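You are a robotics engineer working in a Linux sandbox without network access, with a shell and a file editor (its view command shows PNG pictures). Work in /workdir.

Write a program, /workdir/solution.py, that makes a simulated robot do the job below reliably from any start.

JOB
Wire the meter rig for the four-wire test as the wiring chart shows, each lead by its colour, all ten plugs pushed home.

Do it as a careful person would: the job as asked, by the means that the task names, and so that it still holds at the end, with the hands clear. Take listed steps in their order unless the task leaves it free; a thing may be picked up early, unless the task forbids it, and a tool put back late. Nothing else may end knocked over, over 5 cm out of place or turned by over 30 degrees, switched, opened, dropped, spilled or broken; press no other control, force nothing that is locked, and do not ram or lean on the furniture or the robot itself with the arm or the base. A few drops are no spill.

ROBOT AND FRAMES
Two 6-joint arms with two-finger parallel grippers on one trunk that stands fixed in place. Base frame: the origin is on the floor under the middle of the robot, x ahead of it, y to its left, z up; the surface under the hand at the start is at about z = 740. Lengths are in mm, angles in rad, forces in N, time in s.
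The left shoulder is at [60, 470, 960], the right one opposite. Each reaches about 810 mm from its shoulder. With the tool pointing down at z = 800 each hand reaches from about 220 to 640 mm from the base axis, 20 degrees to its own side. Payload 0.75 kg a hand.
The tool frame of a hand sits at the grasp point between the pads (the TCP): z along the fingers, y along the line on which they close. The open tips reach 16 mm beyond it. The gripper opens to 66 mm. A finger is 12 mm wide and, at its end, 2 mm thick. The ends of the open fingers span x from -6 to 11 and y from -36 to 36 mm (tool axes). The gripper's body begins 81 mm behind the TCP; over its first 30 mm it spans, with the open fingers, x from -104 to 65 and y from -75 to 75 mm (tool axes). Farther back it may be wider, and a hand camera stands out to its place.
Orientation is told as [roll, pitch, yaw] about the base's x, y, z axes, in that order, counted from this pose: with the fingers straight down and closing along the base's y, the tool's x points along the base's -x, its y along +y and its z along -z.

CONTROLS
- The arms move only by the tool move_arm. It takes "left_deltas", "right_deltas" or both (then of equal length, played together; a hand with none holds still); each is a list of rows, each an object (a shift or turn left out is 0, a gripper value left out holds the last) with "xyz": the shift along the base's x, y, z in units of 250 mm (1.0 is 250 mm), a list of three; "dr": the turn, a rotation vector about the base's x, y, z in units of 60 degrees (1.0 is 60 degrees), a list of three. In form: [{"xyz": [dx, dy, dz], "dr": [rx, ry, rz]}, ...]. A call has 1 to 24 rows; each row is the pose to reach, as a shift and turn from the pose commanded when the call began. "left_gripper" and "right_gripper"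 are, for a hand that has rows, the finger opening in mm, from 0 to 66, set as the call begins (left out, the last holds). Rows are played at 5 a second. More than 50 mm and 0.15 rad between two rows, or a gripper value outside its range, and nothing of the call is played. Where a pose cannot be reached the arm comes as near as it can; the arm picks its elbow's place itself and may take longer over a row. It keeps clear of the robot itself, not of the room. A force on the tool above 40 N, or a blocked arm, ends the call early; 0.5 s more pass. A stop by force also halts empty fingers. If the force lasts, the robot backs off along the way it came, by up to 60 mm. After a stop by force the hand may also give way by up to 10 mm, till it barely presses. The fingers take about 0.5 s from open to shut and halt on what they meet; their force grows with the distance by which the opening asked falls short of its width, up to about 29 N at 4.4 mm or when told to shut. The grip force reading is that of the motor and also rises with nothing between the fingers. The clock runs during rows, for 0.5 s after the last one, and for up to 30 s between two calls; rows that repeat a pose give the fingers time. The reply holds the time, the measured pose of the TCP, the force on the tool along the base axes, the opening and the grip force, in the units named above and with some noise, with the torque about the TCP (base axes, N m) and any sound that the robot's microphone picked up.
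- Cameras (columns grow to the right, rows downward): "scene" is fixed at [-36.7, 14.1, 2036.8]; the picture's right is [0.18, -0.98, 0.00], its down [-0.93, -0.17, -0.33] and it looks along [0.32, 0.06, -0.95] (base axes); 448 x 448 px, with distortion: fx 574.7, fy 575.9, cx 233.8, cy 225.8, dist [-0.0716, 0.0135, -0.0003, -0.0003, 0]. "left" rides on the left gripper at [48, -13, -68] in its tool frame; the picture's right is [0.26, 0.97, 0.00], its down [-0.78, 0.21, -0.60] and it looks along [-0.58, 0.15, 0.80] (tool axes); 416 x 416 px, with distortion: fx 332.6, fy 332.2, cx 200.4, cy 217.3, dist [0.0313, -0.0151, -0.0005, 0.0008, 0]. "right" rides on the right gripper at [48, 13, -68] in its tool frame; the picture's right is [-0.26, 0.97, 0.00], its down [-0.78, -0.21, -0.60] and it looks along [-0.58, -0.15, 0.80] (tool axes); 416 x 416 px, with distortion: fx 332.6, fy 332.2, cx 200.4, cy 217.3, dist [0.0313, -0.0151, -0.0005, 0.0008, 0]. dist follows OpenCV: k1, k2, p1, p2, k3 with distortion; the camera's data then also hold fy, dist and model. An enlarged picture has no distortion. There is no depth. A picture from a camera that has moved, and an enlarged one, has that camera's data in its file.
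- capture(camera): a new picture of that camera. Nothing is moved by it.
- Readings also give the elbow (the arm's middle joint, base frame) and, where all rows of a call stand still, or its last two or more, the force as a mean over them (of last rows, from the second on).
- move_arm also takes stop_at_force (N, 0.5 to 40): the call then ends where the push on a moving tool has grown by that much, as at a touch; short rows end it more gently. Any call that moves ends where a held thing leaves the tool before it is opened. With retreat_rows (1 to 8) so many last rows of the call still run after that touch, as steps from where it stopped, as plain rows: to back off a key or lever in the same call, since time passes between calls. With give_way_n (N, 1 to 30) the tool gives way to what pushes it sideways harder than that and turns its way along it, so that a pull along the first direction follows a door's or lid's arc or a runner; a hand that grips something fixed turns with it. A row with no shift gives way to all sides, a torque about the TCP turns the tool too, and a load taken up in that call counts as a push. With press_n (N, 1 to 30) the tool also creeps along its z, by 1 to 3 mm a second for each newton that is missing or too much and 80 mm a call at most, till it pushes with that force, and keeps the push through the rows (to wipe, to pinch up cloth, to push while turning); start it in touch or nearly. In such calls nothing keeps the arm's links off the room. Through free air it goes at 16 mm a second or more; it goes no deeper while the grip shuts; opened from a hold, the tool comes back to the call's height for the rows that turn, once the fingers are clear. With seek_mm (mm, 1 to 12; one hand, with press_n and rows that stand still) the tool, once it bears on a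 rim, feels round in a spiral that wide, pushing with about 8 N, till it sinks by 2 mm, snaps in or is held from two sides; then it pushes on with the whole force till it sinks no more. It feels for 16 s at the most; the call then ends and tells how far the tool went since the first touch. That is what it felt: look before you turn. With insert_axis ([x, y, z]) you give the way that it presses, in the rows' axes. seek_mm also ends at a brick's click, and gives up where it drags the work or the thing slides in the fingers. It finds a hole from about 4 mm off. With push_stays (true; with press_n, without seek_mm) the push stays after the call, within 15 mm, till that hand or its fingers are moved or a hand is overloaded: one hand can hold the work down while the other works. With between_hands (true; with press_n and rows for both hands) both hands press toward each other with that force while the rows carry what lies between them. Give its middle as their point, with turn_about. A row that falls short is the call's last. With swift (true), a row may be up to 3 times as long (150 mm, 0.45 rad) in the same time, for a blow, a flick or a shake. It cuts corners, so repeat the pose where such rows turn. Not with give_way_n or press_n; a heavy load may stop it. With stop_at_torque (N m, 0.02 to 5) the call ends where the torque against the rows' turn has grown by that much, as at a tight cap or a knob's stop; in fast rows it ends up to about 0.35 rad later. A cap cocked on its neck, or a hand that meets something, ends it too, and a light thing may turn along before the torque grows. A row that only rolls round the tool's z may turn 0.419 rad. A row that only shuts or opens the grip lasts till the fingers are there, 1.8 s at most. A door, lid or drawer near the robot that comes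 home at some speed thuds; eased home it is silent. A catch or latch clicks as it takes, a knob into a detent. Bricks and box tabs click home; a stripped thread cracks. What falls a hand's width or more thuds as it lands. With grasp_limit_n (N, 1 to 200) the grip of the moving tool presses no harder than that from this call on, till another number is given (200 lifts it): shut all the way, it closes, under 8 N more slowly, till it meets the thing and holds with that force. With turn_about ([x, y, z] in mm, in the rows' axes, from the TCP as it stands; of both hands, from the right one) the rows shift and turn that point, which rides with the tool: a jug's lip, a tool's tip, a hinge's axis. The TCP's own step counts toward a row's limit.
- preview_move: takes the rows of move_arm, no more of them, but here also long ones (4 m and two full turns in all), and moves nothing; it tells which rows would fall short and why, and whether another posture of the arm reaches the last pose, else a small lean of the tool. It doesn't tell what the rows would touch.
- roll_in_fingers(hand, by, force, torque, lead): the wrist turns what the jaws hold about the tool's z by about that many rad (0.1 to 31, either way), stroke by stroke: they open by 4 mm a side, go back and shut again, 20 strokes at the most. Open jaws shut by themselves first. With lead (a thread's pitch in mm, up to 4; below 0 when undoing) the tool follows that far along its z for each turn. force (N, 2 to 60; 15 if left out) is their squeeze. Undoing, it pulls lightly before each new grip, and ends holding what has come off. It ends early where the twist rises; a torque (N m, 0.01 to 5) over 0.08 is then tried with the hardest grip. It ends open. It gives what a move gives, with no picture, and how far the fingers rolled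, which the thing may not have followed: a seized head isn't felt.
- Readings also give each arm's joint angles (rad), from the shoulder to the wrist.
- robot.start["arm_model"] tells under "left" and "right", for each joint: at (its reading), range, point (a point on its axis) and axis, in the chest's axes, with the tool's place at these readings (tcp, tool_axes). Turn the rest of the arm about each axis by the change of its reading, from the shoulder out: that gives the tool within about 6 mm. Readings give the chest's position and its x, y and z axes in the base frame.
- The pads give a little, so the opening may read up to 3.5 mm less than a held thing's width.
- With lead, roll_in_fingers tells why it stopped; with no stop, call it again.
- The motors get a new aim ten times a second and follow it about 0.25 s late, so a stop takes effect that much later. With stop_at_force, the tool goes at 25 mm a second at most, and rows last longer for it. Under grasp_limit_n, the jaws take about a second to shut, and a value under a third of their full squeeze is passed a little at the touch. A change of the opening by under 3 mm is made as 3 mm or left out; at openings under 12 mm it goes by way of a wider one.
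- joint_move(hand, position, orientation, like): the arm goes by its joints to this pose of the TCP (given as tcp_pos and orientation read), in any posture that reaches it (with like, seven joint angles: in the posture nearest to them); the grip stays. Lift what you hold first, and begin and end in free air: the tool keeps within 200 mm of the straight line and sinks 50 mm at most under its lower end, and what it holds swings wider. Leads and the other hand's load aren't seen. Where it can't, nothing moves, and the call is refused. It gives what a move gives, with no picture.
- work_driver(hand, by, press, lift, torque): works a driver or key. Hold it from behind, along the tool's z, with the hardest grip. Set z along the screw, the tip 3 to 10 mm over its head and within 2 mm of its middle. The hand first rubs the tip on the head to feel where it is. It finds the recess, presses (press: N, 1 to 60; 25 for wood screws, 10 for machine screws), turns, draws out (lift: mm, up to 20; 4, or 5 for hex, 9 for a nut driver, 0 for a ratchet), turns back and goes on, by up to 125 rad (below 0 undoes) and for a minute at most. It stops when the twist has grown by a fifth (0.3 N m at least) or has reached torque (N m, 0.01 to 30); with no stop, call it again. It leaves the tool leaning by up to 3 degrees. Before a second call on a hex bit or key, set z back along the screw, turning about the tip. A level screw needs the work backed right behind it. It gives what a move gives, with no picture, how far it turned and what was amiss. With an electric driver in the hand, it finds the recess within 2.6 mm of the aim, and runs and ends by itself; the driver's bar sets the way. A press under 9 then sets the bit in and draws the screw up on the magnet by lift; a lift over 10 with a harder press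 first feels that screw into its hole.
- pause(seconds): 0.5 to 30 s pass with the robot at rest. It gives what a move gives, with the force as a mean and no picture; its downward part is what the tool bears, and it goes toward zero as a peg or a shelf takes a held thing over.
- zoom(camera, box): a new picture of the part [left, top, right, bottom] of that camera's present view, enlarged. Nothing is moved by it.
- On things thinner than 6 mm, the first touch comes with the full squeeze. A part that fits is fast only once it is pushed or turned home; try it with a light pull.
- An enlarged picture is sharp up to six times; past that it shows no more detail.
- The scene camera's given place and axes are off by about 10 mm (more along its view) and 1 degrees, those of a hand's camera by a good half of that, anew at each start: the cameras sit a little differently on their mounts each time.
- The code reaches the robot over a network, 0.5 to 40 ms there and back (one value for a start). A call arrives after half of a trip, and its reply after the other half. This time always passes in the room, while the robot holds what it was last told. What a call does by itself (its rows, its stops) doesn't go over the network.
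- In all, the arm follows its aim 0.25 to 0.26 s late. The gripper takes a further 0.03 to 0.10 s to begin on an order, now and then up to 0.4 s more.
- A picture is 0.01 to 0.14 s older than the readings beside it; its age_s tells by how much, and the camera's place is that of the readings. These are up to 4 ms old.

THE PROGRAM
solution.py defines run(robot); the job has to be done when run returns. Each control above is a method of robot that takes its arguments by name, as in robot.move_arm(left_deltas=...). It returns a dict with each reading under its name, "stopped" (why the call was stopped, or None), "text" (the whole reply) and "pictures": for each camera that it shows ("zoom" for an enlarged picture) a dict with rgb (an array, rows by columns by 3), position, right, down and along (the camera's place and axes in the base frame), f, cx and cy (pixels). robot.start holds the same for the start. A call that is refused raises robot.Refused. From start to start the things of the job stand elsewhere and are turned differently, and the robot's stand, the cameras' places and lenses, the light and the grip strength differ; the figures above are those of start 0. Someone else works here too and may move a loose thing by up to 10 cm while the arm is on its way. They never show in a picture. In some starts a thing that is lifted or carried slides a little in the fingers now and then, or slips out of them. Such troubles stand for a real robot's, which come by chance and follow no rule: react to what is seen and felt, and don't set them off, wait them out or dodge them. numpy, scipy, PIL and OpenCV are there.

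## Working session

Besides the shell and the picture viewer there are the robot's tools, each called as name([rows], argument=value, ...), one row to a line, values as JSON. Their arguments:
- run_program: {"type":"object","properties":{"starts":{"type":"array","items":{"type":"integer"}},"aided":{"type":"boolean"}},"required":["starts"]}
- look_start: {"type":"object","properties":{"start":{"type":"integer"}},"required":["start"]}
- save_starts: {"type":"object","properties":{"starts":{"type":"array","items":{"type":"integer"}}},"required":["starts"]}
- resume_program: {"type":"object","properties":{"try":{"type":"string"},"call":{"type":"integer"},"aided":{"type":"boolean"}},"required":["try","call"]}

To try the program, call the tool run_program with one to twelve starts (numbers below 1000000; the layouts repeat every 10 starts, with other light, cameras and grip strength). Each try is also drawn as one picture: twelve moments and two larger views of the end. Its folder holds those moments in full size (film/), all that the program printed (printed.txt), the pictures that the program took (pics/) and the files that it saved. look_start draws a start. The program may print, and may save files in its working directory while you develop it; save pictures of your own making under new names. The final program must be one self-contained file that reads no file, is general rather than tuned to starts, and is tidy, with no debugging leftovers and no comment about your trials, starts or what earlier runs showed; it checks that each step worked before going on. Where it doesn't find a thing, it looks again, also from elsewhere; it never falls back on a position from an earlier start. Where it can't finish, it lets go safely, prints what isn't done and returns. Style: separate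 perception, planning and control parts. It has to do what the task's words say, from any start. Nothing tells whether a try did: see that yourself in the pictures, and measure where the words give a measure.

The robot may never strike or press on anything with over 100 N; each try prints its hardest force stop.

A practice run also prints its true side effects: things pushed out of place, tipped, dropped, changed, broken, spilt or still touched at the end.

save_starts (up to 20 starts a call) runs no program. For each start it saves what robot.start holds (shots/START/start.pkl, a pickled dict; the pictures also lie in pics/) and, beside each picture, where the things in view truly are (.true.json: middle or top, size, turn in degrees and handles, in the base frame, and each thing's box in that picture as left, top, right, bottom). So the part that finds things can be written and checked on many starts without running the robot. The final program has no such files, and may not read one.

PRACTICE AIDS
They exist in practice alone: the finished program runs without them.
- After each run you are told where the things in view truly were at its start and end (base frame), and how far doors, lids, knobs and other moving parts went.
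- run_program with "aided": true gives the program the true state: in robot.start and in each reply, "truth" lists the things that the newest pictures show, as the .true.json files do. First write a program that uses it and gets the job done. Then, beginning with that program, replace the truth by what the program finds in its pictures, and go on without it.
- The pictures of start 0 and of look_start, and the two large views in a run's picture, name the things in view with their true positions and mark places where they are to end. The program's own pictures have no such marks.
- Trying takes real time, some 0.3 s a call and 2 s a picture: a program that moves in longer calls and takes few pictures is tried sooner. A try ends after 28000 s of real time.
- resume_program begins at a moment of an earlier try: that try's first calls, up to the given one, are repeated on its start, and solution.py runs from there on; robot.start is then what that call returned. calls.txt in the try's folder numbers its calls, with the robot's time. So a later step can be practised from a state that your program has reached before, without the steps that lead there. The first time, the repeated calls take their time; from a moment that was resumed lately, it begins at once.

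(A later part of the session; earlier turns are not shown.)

View /workdir/my/scenes3.png

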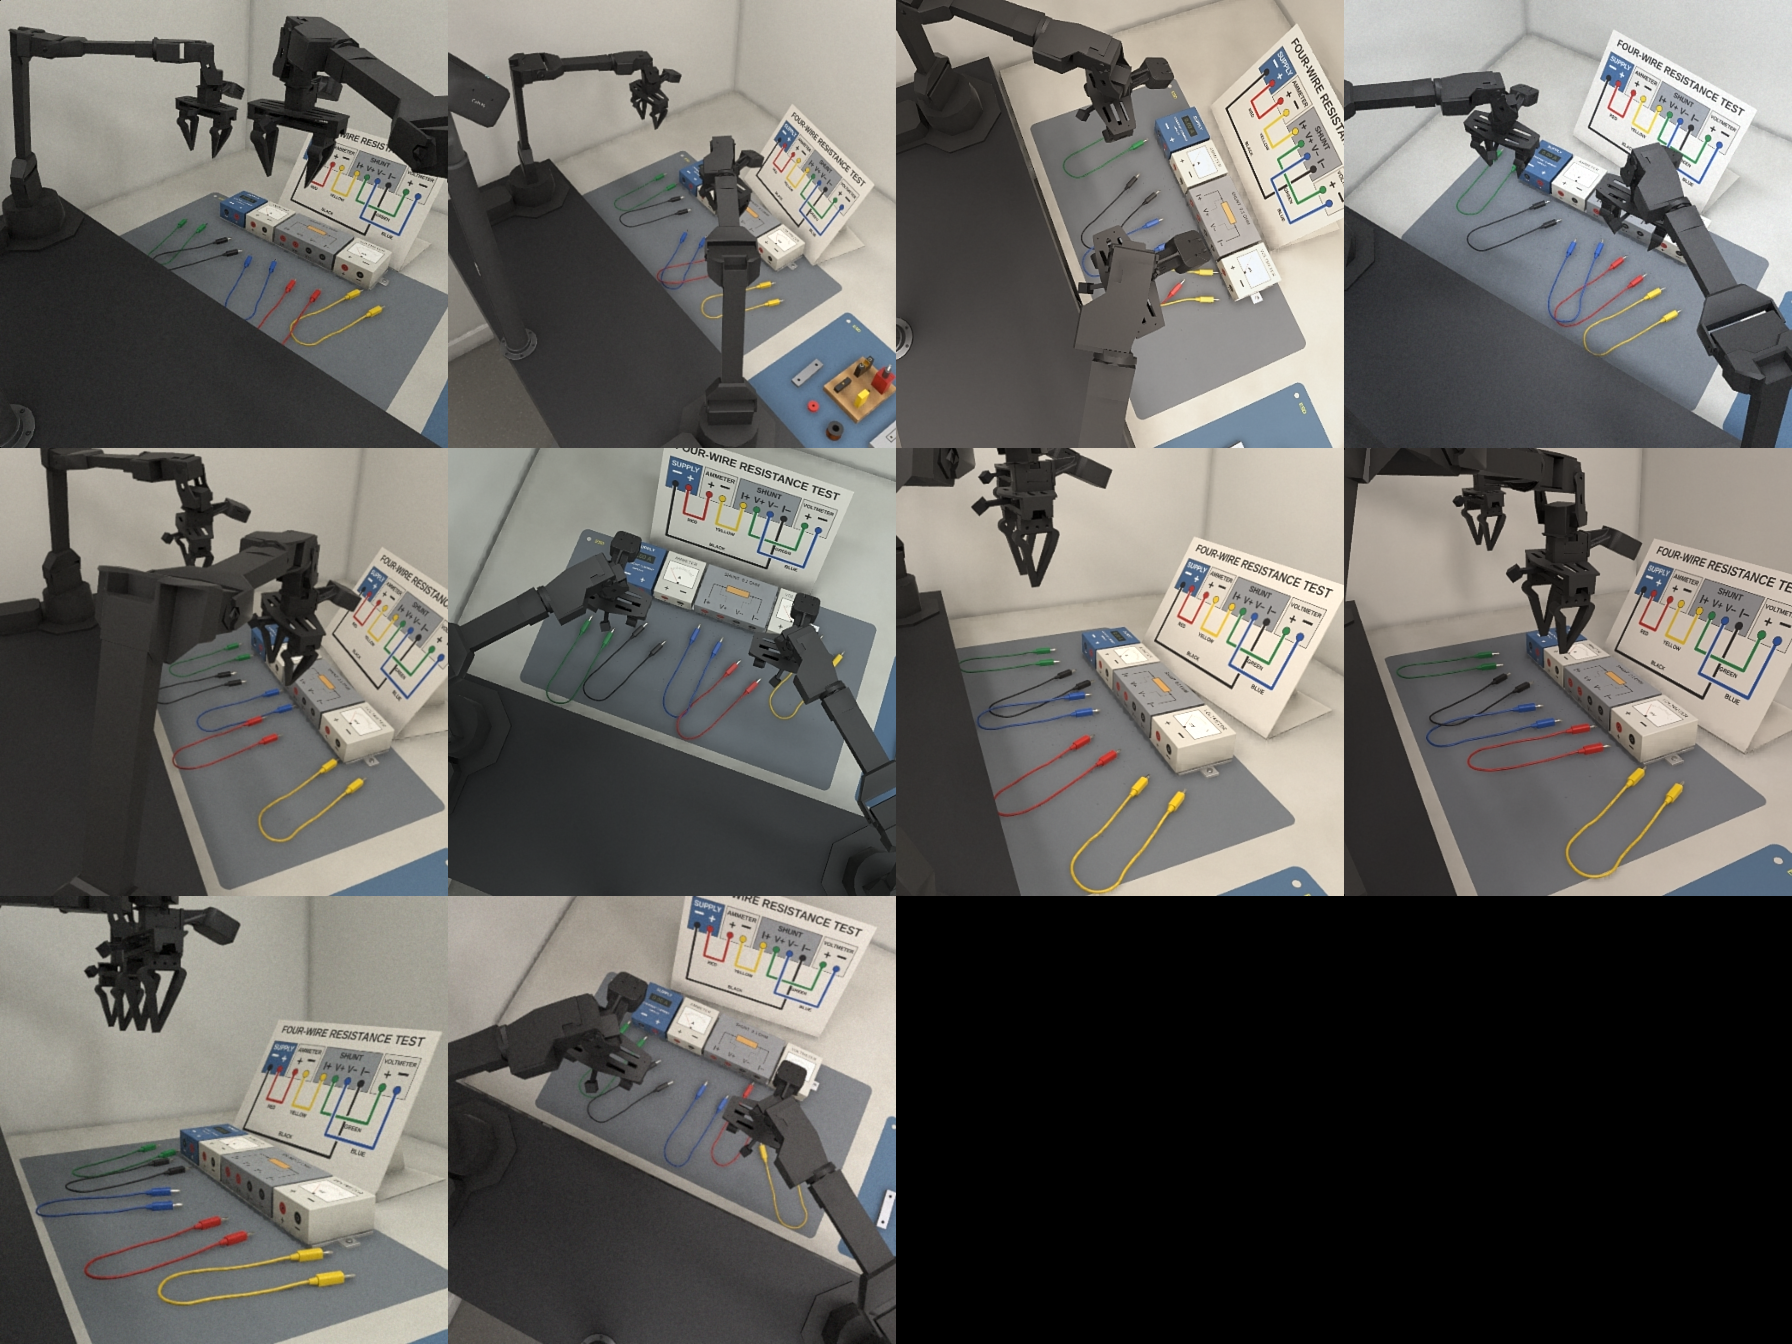

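```bash
cd /workdir
cat > my/geo.py <<'EOF'
import numpy as np, cv2, pickle, json
def ray(p,u,v):
    K=np.array([[p['f'],0,p['cx']],[0,p.get('fy',p['f']),p['cy']],[0,0,1]])
    d=np.array(p.get('dist',np.zeros(5)),float)
    n=cv2.undistortPoints(np.array([[[u,v]]],float),K,d)[0,0]
    return np.array(p['right'])*n[0]+np.array(p['down'])*n[1]+np.array(p['along'])
def onz(p,u,v,z):
    r=ray(p,u,v); o=np.array(p['position'])
    return o+r*(z-o[2])/r[2]
EOF
python3 -c "
import sys; sys.path.insert(0,'my')
from geo import *
s=pickle.load(open('shots/0/start.pkl','rb'))
p=s['pictures']['scene']
for u,v in [(272,183),(335,192),(327,258),(395,268),(515,290),(590,232),(345,277),(371,274),(213,318),(255,315),(360,0),(660,60),(340,185)]:
    print(u,v,onz(p,u/1.6,v/1.6,785).round(),onz(p,u/1.6,v/1.6,746).round())
"
cat > solution.py <<'EOF'
import numpy as np, time, pickle
from scipy.spatial.transform import Rotation as Rot
def show(r,tag):
    print(tag, {k:v for k,v in r.items() if k not in('pictures','text','arm_model','truth')}, list(r.get('pictures',{})))
def run(robot):
    print([a for a in dir(robot) if not a.startswith('_')])
    s=robot.start
    t=time.time()
    rows=[{'xyz':[0*i,(-100/250)*i/8,(-120/250)*i/8]} for i in range(1,9)]
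    rrows=[{'xyz':[(60/250)*i/8,(-30/250)*i/8,(-120/250)*i/8]} for i in range(1,9)]
    r=robot.move_arm(left_deltas=rows,right_deltas=rrows)
    print(time.time()-t); print(r['text']); show(r,'move')
    out=[r]
    t=time.time(); r=robot.pause(seconds=1); print(time.time()-t); show(r,'pause')
    for cam in ['left','right']:
        t=time.time(); r=robot.capture(camera=cam); print(time.time()-t); print(r['text']); show(r,'cap'); out.append(r)
        for box in ([0,0,416,416],[104,104,312,312],[170,170,240,240]):
            t=time.time(); r=robot.zoom(camera=cam,box=box); print(time.time()-t); print(r['text']); out.append(r)
            print({k:(v if k!='rgb' else v.shape) for k,v in r['pictures']['zoom'].items()})
    pickle.dump(out,open('out.pkl','wb'))
EOF
```

```text
272 183 [644. 301. 785.] [665. 310. 746.]
335 192 [646. 202. 785.] [667. 208. 746.]
327 258 [534. 192. 785.] [552. 198. 746.]
395 268 [537.  89. 785.] [555.  91. 746.]
515 290 [534. -92. 785.] [552. -95. 746.]
590 232 [ 651. -192.  785.] [ 672. -199.  746.]
345 277 [509. 160. 785.] [526. 164. 746.]
371 274 [521. 122. 785.] [538. 126. 746.]
213 318 [409. 337. 785.] [423. 347. 746.]
255 315 [425. 278. 785.] [440. 286. 746.]
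360 0 [1014.  234.  785.] [1047.  240.  746.]
660 60 [ 988. -275.  785.] [1020. -284.  746.]
340 185 [660. 197. 785.] [681. 203. 746.]
```

run_program(starts=[0], aided=true)

```text
start 0: the program ran to its end; ended at 4 s after 10 calls; force stops 0; side effects: none; picture: runs/003_start0/film.png
truly, at the start (base frame, mm): black patch lead middle [307.0, 218.0, 744.0]; black plug middle [428.0, 198.0, 746.0], turned -111.0 degrees; black plug middle [406.0, 139.0, 746.0], turned -116.0 degrees; red patch lead middle [290.0, -97.0, 743.0]; red plug middle [404.0, -46.0, 746.0], turned -79.0 degrees; red plug middle [415.0, -107.0, 746.0], turned -84.0 degrees; yellow patch lead middle [353.0, -165.0, 742.0]; yellow plug middle [478.0, -171.0, 746.0], turned -108.0 degrees; yellow plug middle [459.0, -232.0, 746.0], turned -108.0 degrees; green patch lead middle [310.0, 281.0, 742.0]; green plug middle [416.0, 347.0, 746.0], turned -72.0 degrees; green plug middle [435.0, 286.0, 746.0], turned -77.0 degrees; blue patch lead middle [309.0, 12.0, 742.0]; blue plug middle [409.0, 88.0, 746.0], turned -67.0 degrees; blue plug middle [433.0, 29.0, 746.0], turned -67.0 degrees
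truly, at the end (base frame, mm): black patch lead middle [307.0, 218.0, 744.0]; black plug middle [428.0, 198.0, 746.0], turned -111.0 degrees; black plug middle [406.0, 139.0, 746.0], turned -116.0 degrees; red patch lead middle [290.0, -97.0, 743.0]; red plug middle [404.0, -46.0, 746.0], turned -79.0 degrees; red plug middle [415.0, -107.0, 746.0], turned -84.0 degrees; yellow patch lead middle [353.0, -165.0, 742.0]; yellow plug middle [478.0, -171.0, 746.0], turned -108.0 degrees; yellow plug middle [459.0, -232.0, 746.0], turned -108.0 degrees; green patch lead middle [310.0, 281.0, 742.0]; green plug middle [416.0, 347.0, 746.0], turned -72.0 degrees; green plug middle [435.0, 286.0, 746.0], turned -77.0 degrees; blue patch lead middle [309.0, 12.0, 742.0]; blue plug middle [409.0, 88.0, 746.0], turned -67.0 degrees; blue plug middle [433.0, 29.0, 746.0], turned -67.0 degrees; wiring chart middle [750.0, -16.0, 873.0], turned -96.0 degrees
07.4], 'right_orientation': [0.0, 0.0, 0.004], 'right_ft_force': [0.5, 2.6, 4.5], 'right_mean force': [1.31, 1.45, 4.59], 'right_ft_torque': [-0.26, 0.14, 0.01], 'right_finger_gap': 65.9, 'right_finger_force': 0.0, 'right_joint angles': [0.782, 0.464, 0.0, 1.428, 0.002, 1.25, 0.777], 'right_elbow': [193.0, -337.9, 1201.9], 'chest position': [-0.1, 0.1, 960.1], 'chest axes': [[1.0, 0.0, 0.0], [0.0, 1.0, 0.0], [0.0, 0.0, 1.0]]} []
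0.33113813400268555
taken
cap {'stopped': None, 'taken': ''} ['left']
0.20530176162719727
1.01 times; it has an f, cx and cy of its own
{'position': array([354.8, 164.8, 969.9]), 'right': array([-0.2547,  0.9668,  0.0178]), 'down': array([0.7823, 0.1952, 0.5915]), 'along': array([ 0.5684,  0.1645, -0.8061]), 'f': 335.5, 'cx': 200.8, 'cy': 216.9, 'age_s': 0.033, 'rgb': (416, 416, 3)}
0.230513334274292
2.00 times; it has an f, cx and cy of its own
{'position': array([354.8, 164.8, 969.9]), 'right': array([-0.2547,  0.9668,  0.0177]), 'down': array([0.7823, 0.1952, 0.5915]), 'along': array([ 0.5685,  0.1645, -0.8061]), 'f': 666.5, 'cx': 192.9, 'cy': 226.3, 'age_s': 0.017, 'rgb': (416, 416, 3)}
0.19092774391174316
5.94 times; it has an f, cx and cy of its own
{'position': array([354.8, 164.8, 969.9]), 'right': array([-0.2547,  0.9668,  0.0177]), 'down': array([0.7822, 0.1952, 0.5916]), 'along': array([ 0.5685,  0.1645, -0.8061]), 'f': 1975.5, 'cx': 180.7, 'cy': 280.7, 'age_s': 0.047, 'rgb': (416, 416, 3)}
0.26534557342529297
taken
cap {'stopped': None, 'taken': ''} ['right']
0.20243096351623535
1.01 times; it has an f, cx and cy of its own
{'position': array([ 347.6, -125.5,  974.9]), 'right': array([2.517e-01, 9.678e-01, 1.000e-04]), 'down': array([ 0.7769, -0.202 ,  0.5963]), 'along': array([ 0.5771, -0.15  , -0.8027]), 'f': 335.5, 'cx': 200.8, 'cy': 216.9, 'age_s': 0.029, 'rgb': (416, 416, 3)}
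0.21614933013916016
2.00 times; it has an f, cx and cy of its own
{'position': array([ 347.6, -125.5,  974.9]), 'right': array([2.517e-01, 9.678e-01, 1.000e-04]), 'down': array([ 0.7769, -0.202 ,  0.5963]), 'along': array([ 0.5771, -0.15  , -0.8027]), 'f': 666.5, 'cx': 192.9, 'cy': 226.3, 'age_s': 0.025, 'rgb': (416, 416, 3)}
0.20091009140014648
5.94 times; it has an f, cx and cy of its own
{'position': array([ 347.6, -125.5,  974.9]), 'right': array([ 0.2517,  0.9678, -0.    ]), 'down': array([ 0.7769, -0.202 ,  0.5962]), 'along': array([ 0.5771, -0.15  , -0.8028]), 'f': 1975.5, 'cx': 180.7, 'cy': 280.7, 'age_s': 0.042, 'rgb': (416, 416, 3)}
```

```bash
cd /workdir && ls -R runs/003_start0 | head -70; head -c 5000 runs/003_start0/printed.txt; cat runs/003_start0/calls.txt
```

```text
runs/003_start0:
calls.txt
film
film.png
out.pkl
pics
printed.txt
solution.py

runs/003_start0/film:
00_0s.png
01_0s.png
02_0s.png
03_0s.png
04_0s.png
05_0s.png
06_4s.png
07_4s.png
08_4s.png
09_4s.png
10_4s.png
11_4s.png

runs/003_start0/pics:
000_left.json
000_left.png
000_right.json
000_right.png
000_scene.json
000_scene.png
003_left.json
003_left.png
004_zoom.json
004_zoom.png
005_zoom.json
005_zoom.png
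006_zoom.json
006_zoom.png
007_right.json
007_right.png
008_zoom.json
008_zoom.png
009_zoom.json
009_zoom.png
010_zoom.json
010_zoom.png
['Refused', 'start']
0.39608001708984375
clock: 2.1
left_tcp_pos: [401.4, 178.6, 902.2]
left_orientation: [0.018, 0.012, -0.004]
left_ft_force: [-8.5, 8.0, 0.9]
left_ft_torque: [0.16, 0.32, 0.03]
left_finger_gap: 65.9
left_finger_force: 0.0
left_joint angles: [0.709, 0.408, 0.0, 1.538, -0.005, 1.218, 0.707]
left_elbow: [192.1, 356.9, 1212.0]
right_tcp_pos: [395.2, -137.2, 907.9]
right_orientation: [0.002, 0.0, 0.004]
right_ft_force: [1.9, 2.1, 4.7]
right_ft_torque: [-0.28, 0.12, 0.0]
right_finger_gap: 65.9
right_finger_force: 0.0
right_joint angles: [0.782, 0.463, 0.0, 1.428, 0.002, 1.251, 0.777]
right_elbow: [193.0, -337.9, 1201.9]
left joints allow a turn about the tool's z of: [3.665, -2.269]
right joints allow a turn about the tool's z of: [2.269, -3.84]
chest position: [-0.1, 0.1, 960.1]
chest axes: [[1.0, 0.0, 0.0], [0.0, 1.0, 0.0], [0.0, 0.0, 1.0]]
move {'stopped': None, 'clock': 2.1, 'left_tcp_pos': [401.4, 178.6, 902.2], 'left_orientation': [0.018, 0.012, -0.004], 'left_ft_force': [-8.5, 8.0, 0.9], 'left_ft_torque': [0.16, 0.32, 0.03], 'left_finger_gap': 65.9, 'left_finger_force': 0.0, 'left_joint angles': [0.709, 0.408, 0.0, 1.538, -0.005, 1.218, 0.707], 'left_elbow': [192.1, 356.9, 1212.0], 'right_tcp_pos': [395.2, -137.2, 907.9], 'right_orientation': [0.002, 0.0, 0.004], 'right_ft_force': [1.9, 2.1, 4.7], 'right_ft_torque': [-0.28, 0.12, 0.0], 'right_finger_gap': 65.9, 'right_finger_force': 0.0, 'right_joint angles': [0.782, 0.463, 0.0, 1.428, 0.002, 1.251, 0.777], 'right_elbow': [193.0, -337.9, 1201.9], "left joints allow a turn about the tool's z of": [3.665, -2.269], "right joints allow a turn about the tool's z of": [2.269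, -3.84], 'chest position': [-0.1, 0.1, 960.1], 'chest axes': [[1.0, 0.0, 0.0], [0.0, 1.0, 0.0], [0.0, 0.0, 1.0]]} []
0.21931719779968262
pause {'stopped': None, 'clock': 3.7, 'left_tcp_pos': [401.8, 178.2, 902.1], 'left_orientation': [0.016, 0.01, -0.004], 'left_ft_force': [-8.0, 7.0, 1.2], 'left_mean force': [-8.19, 7.44, 0.82], 'left_ft_torque': [0.14, 0.27, 0.0], 'left_finger_gap': 65.9, 'left_finger_force': 0.1, 'left_joint angles': [0.709, 0.408, 0.0, 1.536, -0.005, 1.216, 0.707], 'left_elbow': [192.1, 356.9, 1212.0], 'right_tcp_pos': [395.1, -137.3, 907.4], 'right_orientation': [0.0, 0.0, 0.004], 'right_ft_force': [0.5, 2.6, 4.5], 'right_mean force': [1.31, 1.45, 4.59], 'right_ft_torque': [-0.26, 0.14, 0.01], 'right_finger_gap': 65.9, 'right_finger_force': 0.0, 'right_joint angles': [0.782, 0.464, 0.0, 1.428, 0.002, 1.25, 0.777], 'right_elbow': [193.0, -337.9, 1201.9], 'chest position': [-0.1, 0.1, 960.1], 'chest axes': [[1.0, 0.0, 0.0], [0.0, 1.0, 0.0], [0.0, 0.0, 1.0]]} []
0.33113813400268555
taken
cap {'stopped': None, 'taken': ''} ['left']
0.20530176162719727
1.01 times; it has an f, cx and cy of its own
{'position': array([354.8, 164.8, 969.9]), 'right': array([-0.2547,  0.9668,  0.0178]), 'down': array([0.7823, 0.1952, 0.5915]), 'along': array([ 0.5684,  0.1645, -0.8061]), 'f': 335.5, 'cx': 200.8, 'cy': 216.9, 'age_s': 0.033, 'rgb': (416, 416, 3)}
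0.230513334274292
2.00 times; it has an f, cx and cy of its own
{'position': array([354.8, 164.8, 969.9]), 'right': array([-0.2547,  0.9668,  0.0177]), 'down': array([0.7823, 0.1952, 0.5915]), 'along': array([ 0.5685,  0.1645, -0.8061]), 'f': 666.5, 'cx': 192.9, 'cy': 226.3, 'age_s': 0.017, 'rgb': (416, 416, 3)}
0.19092774391174316
5.94 times; it has an f, cx and cy of its own
{'position': array([354.8, 164.8, 969.9]), 'right': array([-0.2547,  0.9668,  0.0177]), 'down': array([0.7822, 0.1952, 0.5916]), 'along': array([ 0.5685,  0.1645, -0.8061]), 'f': 1975.5, 'cx': 180.7, 'cy': 280.7, 'age_s': 0.047, 'rgb': (416, 416, 3)}
0.26534557342529297
taken
cap {'stopped': None, 'taken': ''} ['right']
0.20243096351623535
1.01 times; it has an f, cx and cy of its own
{'position': array([ 347.6, -125.5,  974.9]), 'right': array([2.517e-01, 9.678e-01, 1.000e-04]), 'down': array([ 0.7769, -0.202 ,  0.5963]), 'along': array([ 0.5771, -0.15  , -0.8027]), 'f': 335.5, 'cx': 200.8, 'cy': 216.9, 'age_s': 0.029, 'rgb': (416, 416, 3)}
0.21614933013916016
2.00 times; it has an f, cx and cy of its own
{'position': array([ 347.6, -125.5,  974.9]), 'right': array([2.517e-01, 9.678e-01, 1.000e-04]), 'down': array([ 0.7769, -0.202 ,  0.5963]), 'along': array([ 0.5771, -0.15  , -0.8027]), 'f': 666.5, 'cx': 192.9, 'cy': 226.3, 'age_s': 0.025, 'rgb': (416, 416, 3)}
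0.20091009140014648
5.94 times; it has an f, cx and cy of its own
{'position': array([ 347.6, -125.5,  974.9]), 'right': array([ 0.2517,  0.9678, -0.    ]), 'down': array([ 0.7769, -0.202 ,  0.5962]), 'along': array([ 0.5771, -0.15  , -0.8028]), 'f': 1975.5, 'cx': 180.7, 'cy': 280.7, 'age_s': 0.042, 'rgb': (416, 416, 3)}
1 2.1 s move_arm
2 3.7 s pause
3 3.7 s capture
4 3.8 s zoom
5 3.8 s zoom
6 3.9 s zoom
7 3.9 s capture
8 4.0 s zoom
9 4.0 s zoom
10 4.0 s zoom
```

```bash
cd /workdir && mkdir -p exp && cat > exp/base.py <<'EOF'
import numpy as np, time, pickle, cv2
from scipy.spatial.transform import Rotation as Rot
R0=np.diag([-1.,1,-1])
def Rof(rpy): return Rot.from_euler('xyz',rpy).as_matrix()@R0
LOG=[]
class Arm:
    def __init__(s,robot,side):
        s.robot=robot; s.side=side; s.upd(robot.start); s.cp=s.p.copy(); s.cR=s.R.copy()
    def upd(s,r):
        s.r=r; s.p=np.array(r[s.side+'_tcp_pos']); s.rpy=np.array(r[s.side+'_orientation']); s.R=Rof(s.rpy)
        s.f=np.array(r[s.side+'_ft_force']); s.gap=r[s.side+'_finger_gap']; s.q=np.array(r[s.side+'_joint angles'])
    def rel(s,d,w=(0,0,0),step=25,hold=0,n=None,grip=None,**kw):
        d=np.array(d,float); w=np.array(w,float)
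        n=n or int(max(1,np.ceil(np.linalg.norm(d)/step),np.ceil(np.linalg.norm(w)/0.12)))
        n=min(n,24-hold)
        rows=[{'xyz':list(d*min(i,n)/n/250),'dr':list(w*min(i,n)/n/(np.pi/3))} for i in range(1,n+1+hold)]
        kw[s.side+'_deltas']=rows
        if grip is not None: kw[s.side+'_gripper']=grip
        r=s.robot.move_arm(**kw); s.upd(r); s.cp=s.cp+d; s.cR=Rot.from_rotvec(w).as_matrix()@s.cR
        return r
    def goto(s,p,rpy=(0,0,0),**kw):
        return s.rel(np.array(p)-s.cp,Rot.from_matrix(Rof(rpy)@s.cR.T).as_rotvec(),**kw)
    def state(s): return f"{s.side} cmd {s.cp.round(1)} p {s.p} rpy {s.rpy} f {s.f} gap {s.gap}"
    def shot(s,tag,box=None):
        r=s.robot.zoom(camera=s.side,box=list(box or [0,0,416,416]))
        pic=r['pictures']['zoom']
        LOG.append(dict(tag=tag,side=s.side,pic=pic,p=s.p.copy(),R=s.R.copy(),q=s.q.copy(),cp=s.cp.copy(),gap=s.gap,f=s.f.copy(),truth=r.get('truth'),box=box))
        return pic
    def tiles(s,tag,n=2):
        w=416//n
        for i in range(n):
            for j in range(n): s.shot(tag,[j*w,i*w,j*w+w,i*w+w])
def save(): pickle.dump(LOG,open('log.pkl','wb'))
EOF
cat > exp/e2.py <<'EOF'
def run(robot):
    L=Arm(robot,'left'); R=Arm(robot,'right')
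    R.goto([330,-330,1000]); print(R.state())
    for k,(p,rpy) in enumerate([([430,150,900],(0,0,0)),([430,30,900],(0,0,0)),([430,-80,900],(0,0,0)),
         ([520,130,880],(0,0.5,0)),([520,-30,880],(0,0.5,0)),
         ([440,150,820],(0,-0.5,0)),([440,30,820],(0,-0.5,0)),([440,-80,820],(0,-0.5,0)),([490,0,800],(0,0,0)),([490,140,800],(0,0,0)),([420,140,800],(0,0,0))]):
        L.goto(p,rpy,hold=3); print(L.state())
        L.shot(f'v{k}'); L.tiles(f'v{k}t',3)
    L.goto([400,200,950])
    save()
EOF
cat exp/base.py exp/e2.py > solution.py
```

```text
(no output)
```

run_program(starts=[0], aided=true)

```text
start 0: the program ran to its end; ended at 32 s after 123 calls; force stops 0; side effects: none; picture: runs/004_start0/film.png
truly, at the start (base frame, mm): black patch lead middle [307.0, 218.0, 744.0]; black plug middle [428.0, 198.0, 746.0], turned -111.0 degrees; black plug middle [406.0, 139.0, 746.0], turned -116.0 degrees; red patch lead middle [290.0, -97.0, 743.0]; red plug middle [404.0, -46.0, 746.0], turned -79.0 degrees; red plug middle [415.0, -107.0, 746.0], turned -84.0 degrees; yellow patch lead middle [353.0, -165.0, 742.0]; yellow plug middle [478.0, -171.0, 746.0], turned -108.0 degrees; yellow plug middle [459.0, -232.0, 746.0], turned -108.0 degrees; green patch lead middle [310.0, 281.0, 742.0]; green plug middle [416.0, 347.0, 746.0], turned -72.0 degrees; green plug middle [435.0, 286.0, 746.0], turned -77.0 degrees; blue patch lead middle [309.0, 12.0, 742.0]; blue plug middle [409.0, 88.0, 746.0], turned -67.0 degrees; blue plug middle [433.0, 29.0, 746.0], turned -67.0 degrees
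truly, at the end (base frame, mm): black patch lead middle [307.0, 218.0, 744.0]; black plug middle [428.0, 198.0, 746.0], turned -111.0 degrees; black plug middle [406.0, 139.0, 746.0], turned -116.0 degrees; red patch lead middle [290.0, -97.0, 743.0]; red plug middle [404.0, -46.0, 746.0], turned -79.0 degrees; red plug middle [415.0, -107.0, 746.0], turned -84.0 degrees; yellow patch lead middle [353.0, -165.0, 742.0]; yellow plug middle [478.0, -171.0, 746.0], turned -108.0 degrees; yellow plug middle [459.0, -232.0, 746.0], turned -108.0 degrees; green patch lead middle [310.0, 281.0, 742.0]; green plug middle [416.0, 347.0, 746.0], turned -72.0 degrees; green plug middle [435.0, 286.0, 746.0], turned -77.0 degrees; blue patch lead middle [309.0, 12.0, 742.0]; blue plug middle [409.0, 88.0, 746.0], turned -67.0 degrees; blue plug middle [433.0, 29.0, 746.0], turned -67.0 degrees; steel bridge middle [355.0, -485.0, 745.0], turned -86.0 degrees
right cmd [ 330. -330. 1000.] p [ 330.4 -328.1 1002.8] rpy [ 0.002  0.009 -0.004] f [10.2  5.2  3.1] gap 65.9
left cmd [430. 150. 900.] p [427.3 152.8 899.6] rpy [0.007 0.004 0.   ] f [-9.9  8.6  0.9] gap 65.9
left cmd [430.  30. 900.] p [428.4  30.  896.8] rpy [ 0.003 -0.002 -0.002] f [-15.9  19.4  -1.8] gap 65.9
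left cmd [430. -80. 900.] p [426.8  10.  895. ] rpy [ 0.009  0.002 -0.003] f [-6.8  7.9  0.4] gap 65.9
left cmd [520. 130. 880.] p [506.3 195.8 885.1] rpy [0.002 0.426 0.009] f [-18.4   9.2   5. ] gap 65.9
left cmd [520. -30. 880.] p [504.8 193.3 877.5] rpy [0.005 0.44  0.011] f [1.2 0.3 0.9] gap 65.9
left cmd [440. 150. 820.] p [423.5 373.1 818.9] rpy [-0.002 -0.562 -0.003] f [10.3 -4.9 -4.5] gap 65.9
left cmd [440.  30. 820.] p [421.6 254.7 822.9] rpy [-0.007 -0.571 -0.002] f [-6.4  6.8  3. ] gap 65.9
left cmd [440. -80. 820.] p [422.5 145.8 822.1] rpy [-0.004 -0.573 -0.006] f [-5.9  8.4  2.8] gap 65.9
left cmd [490.   0. 800.] p [472.4 225.8 801.5] rpy [-0.004 -0.067  0.006] f [-10.6   7.1   2.2] gap 65.9
left cmd [490. 140. 800.] p [470.6 363.7 793.6] rpy [-0.002 -0.047  0.002] f [12.7 -3.4 -5.1] gap 65.9
left cmd [420. 140. 800.] p [402.1 363.5 798.3] rpy [-0.005 -0.052  0.002] f [10.7 -2.7 -6.7] gap 65.9
```

```bash
cd /workdir && cat >> my/geo.py <<'EOF'
def load(run): 
    import glob
    return pickle.load(open(glob.glob(f'/workdir/runs/{run:03d}_*/log.pkl')[0],'rb'))
def stitch(L,tag,n=3):
    t=[e['pic']['rgb'] for e in L if e['tag']==tag]
    return np.vstack([np.hstack(t[i*n:i*n+n]) for i in range(n)])
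def put(name,im): cv2.imwrite('/workdir/my/'+name+'.png',np.ascontiguousarray(im[...,::-1]))
def grid(ims,n):
    ims=list(ims)
    while len(ims)%n: ims.append(np.zeros_like(ims[0]))
    return np.vstack([np.hstack(ims[i:i+n]) for i in range(0,len(ims),n)])
EOF
python3 -c "
import sys; sys.path.insert(0,'my')
from geo import *
L=load(4)
put('a',grid([e['pic']['rgb'] for e in L if not e['tag'].endswith('t')],4))
put('b',stitch(L,'v7t')[::-1,::-1])
"
```

```text
(no output)
```

View /workdir/my/a.png

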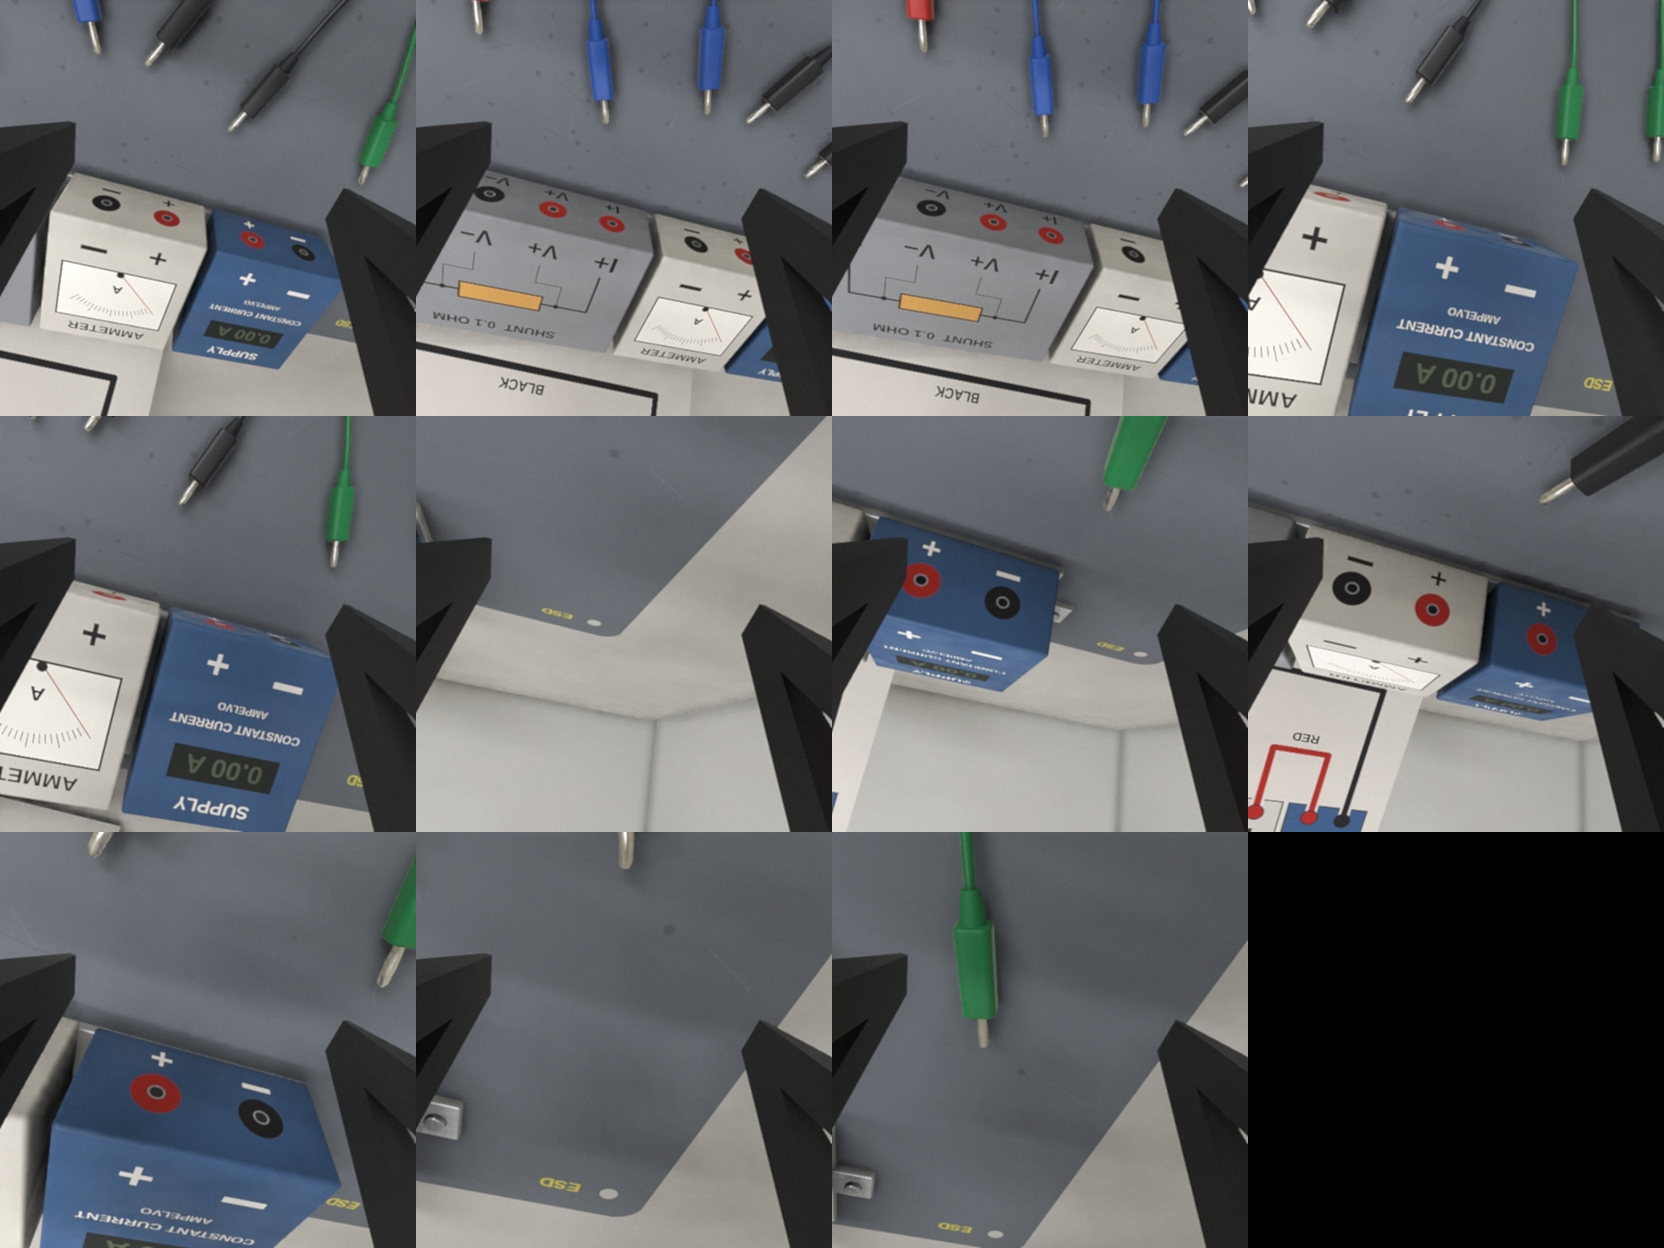

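View /workdir/my/b.png

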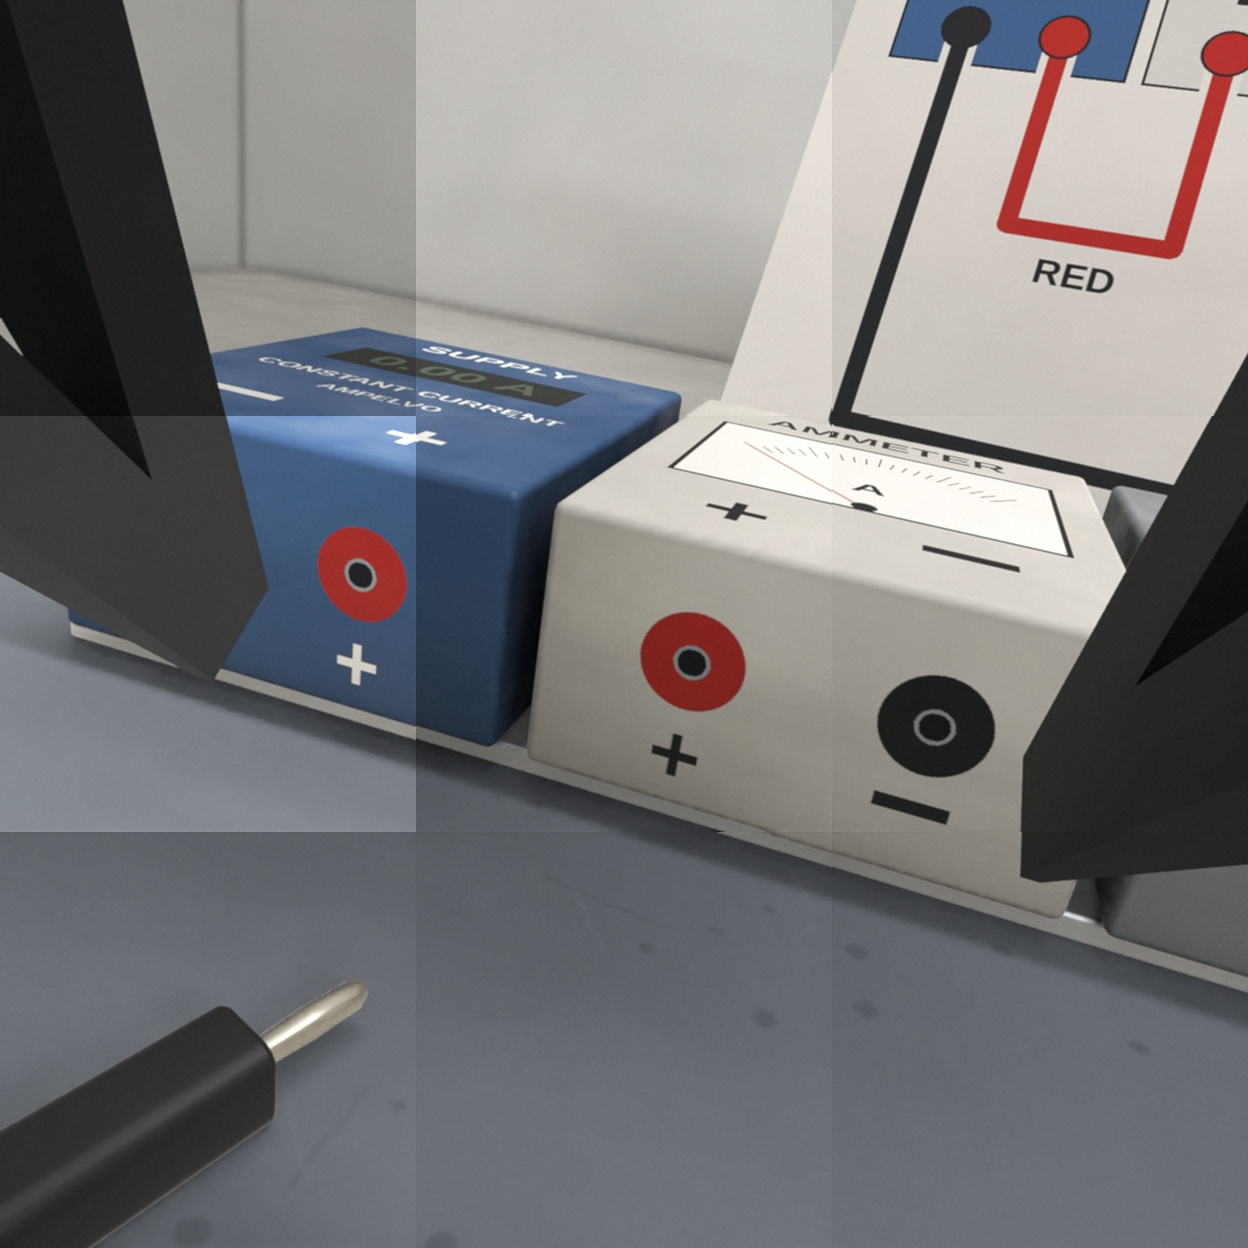

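```bash
cd /workdir && cat > exp/kin.py <<'EOF'
import numpy as np
from scipy.spatial.transform import Rotation as Rot
J6=[0,1,3,4,5,6]
def rv(w): return Rot.from_rotvec(w).as_matrix()
class Kin:
    def __init__(s,start,side):
        m=start['arm_model'][side]; c=np.array(start['chest position']); c=np.array([0,0,960.])
        s.at=np.array(m['at'])[J6]; s.pt=np.array(m['point'])[J6]+c; s.ax=np.array(m['axis'])[J6]; s.ax/=np.linalg.norm(s.ax,axis=1)[:,None]
        s.rng=np.array(m['range'])[J6]; s.tcp=np.array(m['tcp'])+c
        s.R=Rot.from_matrix(np.array(m['tool_axes']).T).as_matrix()
    def fk(s,q,jac=False):
        R=np.eye(3); t=np.zeros(3); A=[];P=[]
        for i in range(6):
            A.append(R@s.ax[i]); P.append(R@s.pt[i]+t)
            Ri=rv(s.ax[i]*(q[i]-s.at[i])); t=t+R@(s.pt[i]-Ri@s.pt[i]); R=R@Ri
        p=R@s.tcp+t; Rt=R@s.R
        if jac:
            A=np.array(A);P=np.array(P)
            return p,Rt,np.vstack([np.cross(A,p-P).T,A.T]),P
        return p,Rt
    def ik(s,p,R,q0):
        q=np.array(q0,float)
        for it in range(60):
            pp,RR,J,_=s.fk(q,True); e=np.r_[p-pp,200*Rot.from_matrix(R@RR.T).as_rotvec()]; J=J*np.array([1,1,1,200,200,200])[:,None]
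            if np.abs(e).max()<0.01: break
            dq=np.linalg.solve(J.T@J+4*np.eye(6),J.T@e); dq*=min(1,0.3/np.abs(dq).max()); q=np.clip(q+dq,s.rng[:,0],s.rng[:,1]); q[2]=max(q[2],0.25)
        return q,np.abs(e).max()
EOF
python3 -c "
import sys; sys.path.insert(0,'my'); sys.path.insert(0,'exp')
from geo import *; from kin import *
np.set_printoptions(precision=3,suppress=True,linewidth=200)
L=load(4); s=pickle.load(open('shots/0/start.pkl','rb')); K=Kin(s,'left')
for e in L:
    if e['tag'].endswith('t'): continue
    p,R=K.fk(e['q'][J6]); pic=e['pic']
    Rc=np.array([pic['right'],pic['down'],pic['along']]).T
    print(e['q'][J6],p-e['p'],Rot.from_matrix(R@e['R'].T).as_rotvec(), e['R'].T@(pic['position']-e['p']), Rot.from_matrix(e['R'].T@Rc).as_rotvec())
for i in range(6):
    s=pickle.load(open(f'shots/{i}/start.pkl','rb'))
    for side in ['left','right']:
        K=Kin(s,side); p,R,J,P=K.fk(np.array([0,0,np.pi/2,0,0,0]),True); pic=s['pictures'][side];Rc=np.array([pic['right'],pic['down'],pic['along']]).T
        print(p,P[2],P[4],K.R.T@(pic['position']-K.tcp),Rot.from_matrix(K.R.T@Rc).as_rotvec(),pic['f'],pic['cx'],pic['cy'])
"
```

```text
[ 0.714  0.52   1.36  -0.003  1.269  0.712] [-0.27  -0.043  0.229] [-0.    -0.001 -0.002] [ 47.671 -12.226 -67.697] [-0.545 -0.42   1.263]
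[ 0.874  0.916  0.651 -0.003  1.578  0.873] [0.214 0.497 0.188] [0.001 0.001 0.002] [ 47.539 -12.592 -67.733] [-0.545 -0.417  1.263]
[ 0.899  1.108  0.279 -0.003  1.761  0.894] [ 0.14  -0.451  0.871] [-0.002 -0.001 -0.001] [ 47.196 -12.631 -67.822] [-0.544 -0.421  1.262]
[0.478 1.15  0.293 0.222 2.072 0.555] [-0.199 -0.354 -0.318] [-0.001  0.001 -0.001] [ 47.617 -12.627 -68.136] [-0.543 -0.42   1.264]
[0.482 1.204 0.209 0.23  2.11  0.571] [ 0.248 -0.232  0.781] [ 0.    -0.003 -0.001] [ 46.828 -12.514 -66.329] [-0.544 -0.416  1.263]
[ 0.358  0.194  2.393 -1.459  0.185  1.759] [-0.166 -0.046  0.024] [ 0.    -0.001 -0.001] [ 47.672 -12.464 -67.577] [-0.545 -0.419  1.263]
[ 0.7    0.307  2.173 -1.072  0.4    1.648] [ 0.221 -0.121  0.493] [ 0.    -0.001 -0.001] [ 47.505 -12.624 -67.275] [-0.545 -0.418  1.263]
[ 0.904  0.49   1.841 -0.845  0.6    1.56 ] [ 0.135 -0.105  0.161] [ 0.001 -0.001  0.001] [ 47.97  -12.933 -67.673] [-0.546 -0.417  1.263]
[ 0.548  0.611  1.566 -0.042  0.908  0.576] [-0.156  0.342 -0.069] [ 0.002  0.    -0.002] [ 47.466 -12.359 -67.38 ] [-0.545 -0.419  1.265]
[ 0.258  0.492  1.822 -0.014  0.784  0.269] [-0.193  0.029  0.24 ] [0.    0.001 0.   ] [ 47.301 -12.434 -67.572] [-0.544 -0.418  1.263]
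[ 0.307  0.326  2.105 -0.017  0.661  0.321] [-0.     0.228  0.027] [-0.     0.001 -0.   ] [ 47.088 -12.536 -67.277] [-0.544 -0.418  1.263]
[ 619.211  469.952 1260.197] [ 119.487  469.979 1259.993] [ 419.49   469.965 1260.05 ] [ 47.674 -12.421 -67.348] [-0.544 -0.419  1.262] 332.6 200.4 217.3
[ 619.298 -469.99  1260.06 ] [ 119.492 -470.019 1259.999] [ 419.576 -469.993 1259.98 ] [ 47.355  11.948 -67.632] [-0.449 -0.582  1.757] 332.6 200.4 217.3
[ 619.292  469.964 1259.985] [ 119.507  469.955 1259.986] [ 419.571  469.993 1259.991] [ 47.574 -12.282 -67.626] [-0.544 -0.42   1.264] 332.6 200.4 217.3
[ 619.237 -470.037 1260.073] [ 119.523 -470.025 1259.999] [ 419.514 -470.058 1260.013] [ 47.068  13.458 -67.517] [-0.448 -0.584  1.759] 332.6 200.4 217.3
[ 619.311  470.121 1260.036] [ 119.509  469.982 1259.957] [ 419.587  470.043 1259.967] [ 47.578 -12.703 -67.441] [-0.544 -0.42   1.263] 332.6 200.4 217.3
[ 619.299 -469.947 1260.012] [ 119.576 -469.973 1259.985] [ 419.57  -470.014 1259.971] [ 47.794  11.167 -67.508] [-0.448 -0.584  1.758] 332.6 200.4 217.3
[ 619.305  469.996 1260.069] [ 119.521  470.042 1260.028] [ 419.578  470.019 1259.977] [ 47.576 -12.555 -67.54 ] [-0.544 -0.419  1.263] 332.6 200.4 217.3
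[ 619.241 -469.993 1260.082] [ 119.616 -469.988 1260.052] [ 419.514 -469.968 1259.962] [ 46.999  12.241 -67.71 ] [-0.449 -0.583  1.758] 332.6 200.4 217.3
[ 619.279  469.99  1259.945] [ 119.479  469.994 1260.036] [ 419.558  470.029 1259.969] [ 47.563 -12.758 -67.53 ] [-0.544 -0.416  1.264] 332.6 200.4 217.3
[ 619.273 -470.055 1260.164] [ 119.526 -470.045 1260.03 ] [ 419.544 -470.027 1260.054] [ 48.087  12.35  -67.526] [-0.448 -0.58   1.759] 332.6 200.4 217.3
[ 619.235  470.013 1260.079] [ 119.577  469.984 1259.96 ] [ 419.516  469.983 1259.956] [ 47.475 -12.476 -67.227] [-0.544 -0.416  1.264] 332.6 200.4 217.3
[ 619.399 -470.006 1260.115] [ 119.594 -469.965 1259.987] [ 419.574 -469.957 1260.071] [ 46.139  12.056 -67.639] [-0.448 -0.58   1.759] 332.6 200.4 217.3
```

```bash
cd /workdir && cat >> exp/base.py <<'EOF'
def Rtool(yaw,pitch=0,roll=0):
    """heading yaw (rad), roll about heading axis, pitch forward"""
    return Rot.from_euler('z',yaw).as_matrix()@Rot.from_euler('x',roll).as_matrix()@Rot.from_euler('y',-pitch).as_matrix()@R0
def go(A,p,R,**kw): return A.rel(np.array(p)-A.cp,Rot.from_matrix(R@A.cR.T).as_rotvec(),**kw)
np.set_printoptions(precision=3,suppress=True,linewidth=200)
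EOF
cat > exp/e3.py <<'EOF'
def run(robot):
    L=Arm(robot,'left'); R=Arm(robot,'right')
    for A,c,yaw in [(L,[435,286,746],13),(R,[459,-232,746],-18)]:
      for th in [0,15,30]:
        h=np.array([np.cos(np.radians(yaw)),np.sin(np.radians(yaw)),0])
        Rt=Rtool(np.radians(yaw),np.radians(th))
        tip=np.array(c)-6*h; tip[2]=740
        p=tip-16*Rt[:,2]
        go(A,p+[0,0,50],Rt,hold=2,grip=40); print(A.state()); A.shot(f'{A.side}{th}pre')
        for dz in [20,10,6,2,-2,-6,-10]:
            go(A,p+[0,0,dz],Rt,hold=1); print(dz,A.state())
            if A.p[2]-A.cp[2]>7: break
        A.shot(f'{A.side}{th}down')
        A.rel([0,0,2],hold=1); print(A.state())
        A.rel([0,0,0],hold=4,grip=0); print('closed',A.state(),A.r[A.side+'_finger_force'])
        A.shot(f'{A.side}{th}closed')
        A.rel([0,0,30],hold=2); print('lifted',A.state())
        A.shot(f'{A.side}{th}lift'); A.shot(f'{A.side}{th}liftz',[120,80,328,288])
        print([t for t in LOG[-1]['truth'] if 'plug' in t['name']])
        A.rel([0,0,-29],hold=2)
        A.rel([0,0,0],hold=3,grip=40)
        A.rel([0,0,50],hold=0)
    save()
EOF
cat exp/base.py exp/e3.py > solution.py
```

```text
(no output)
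```

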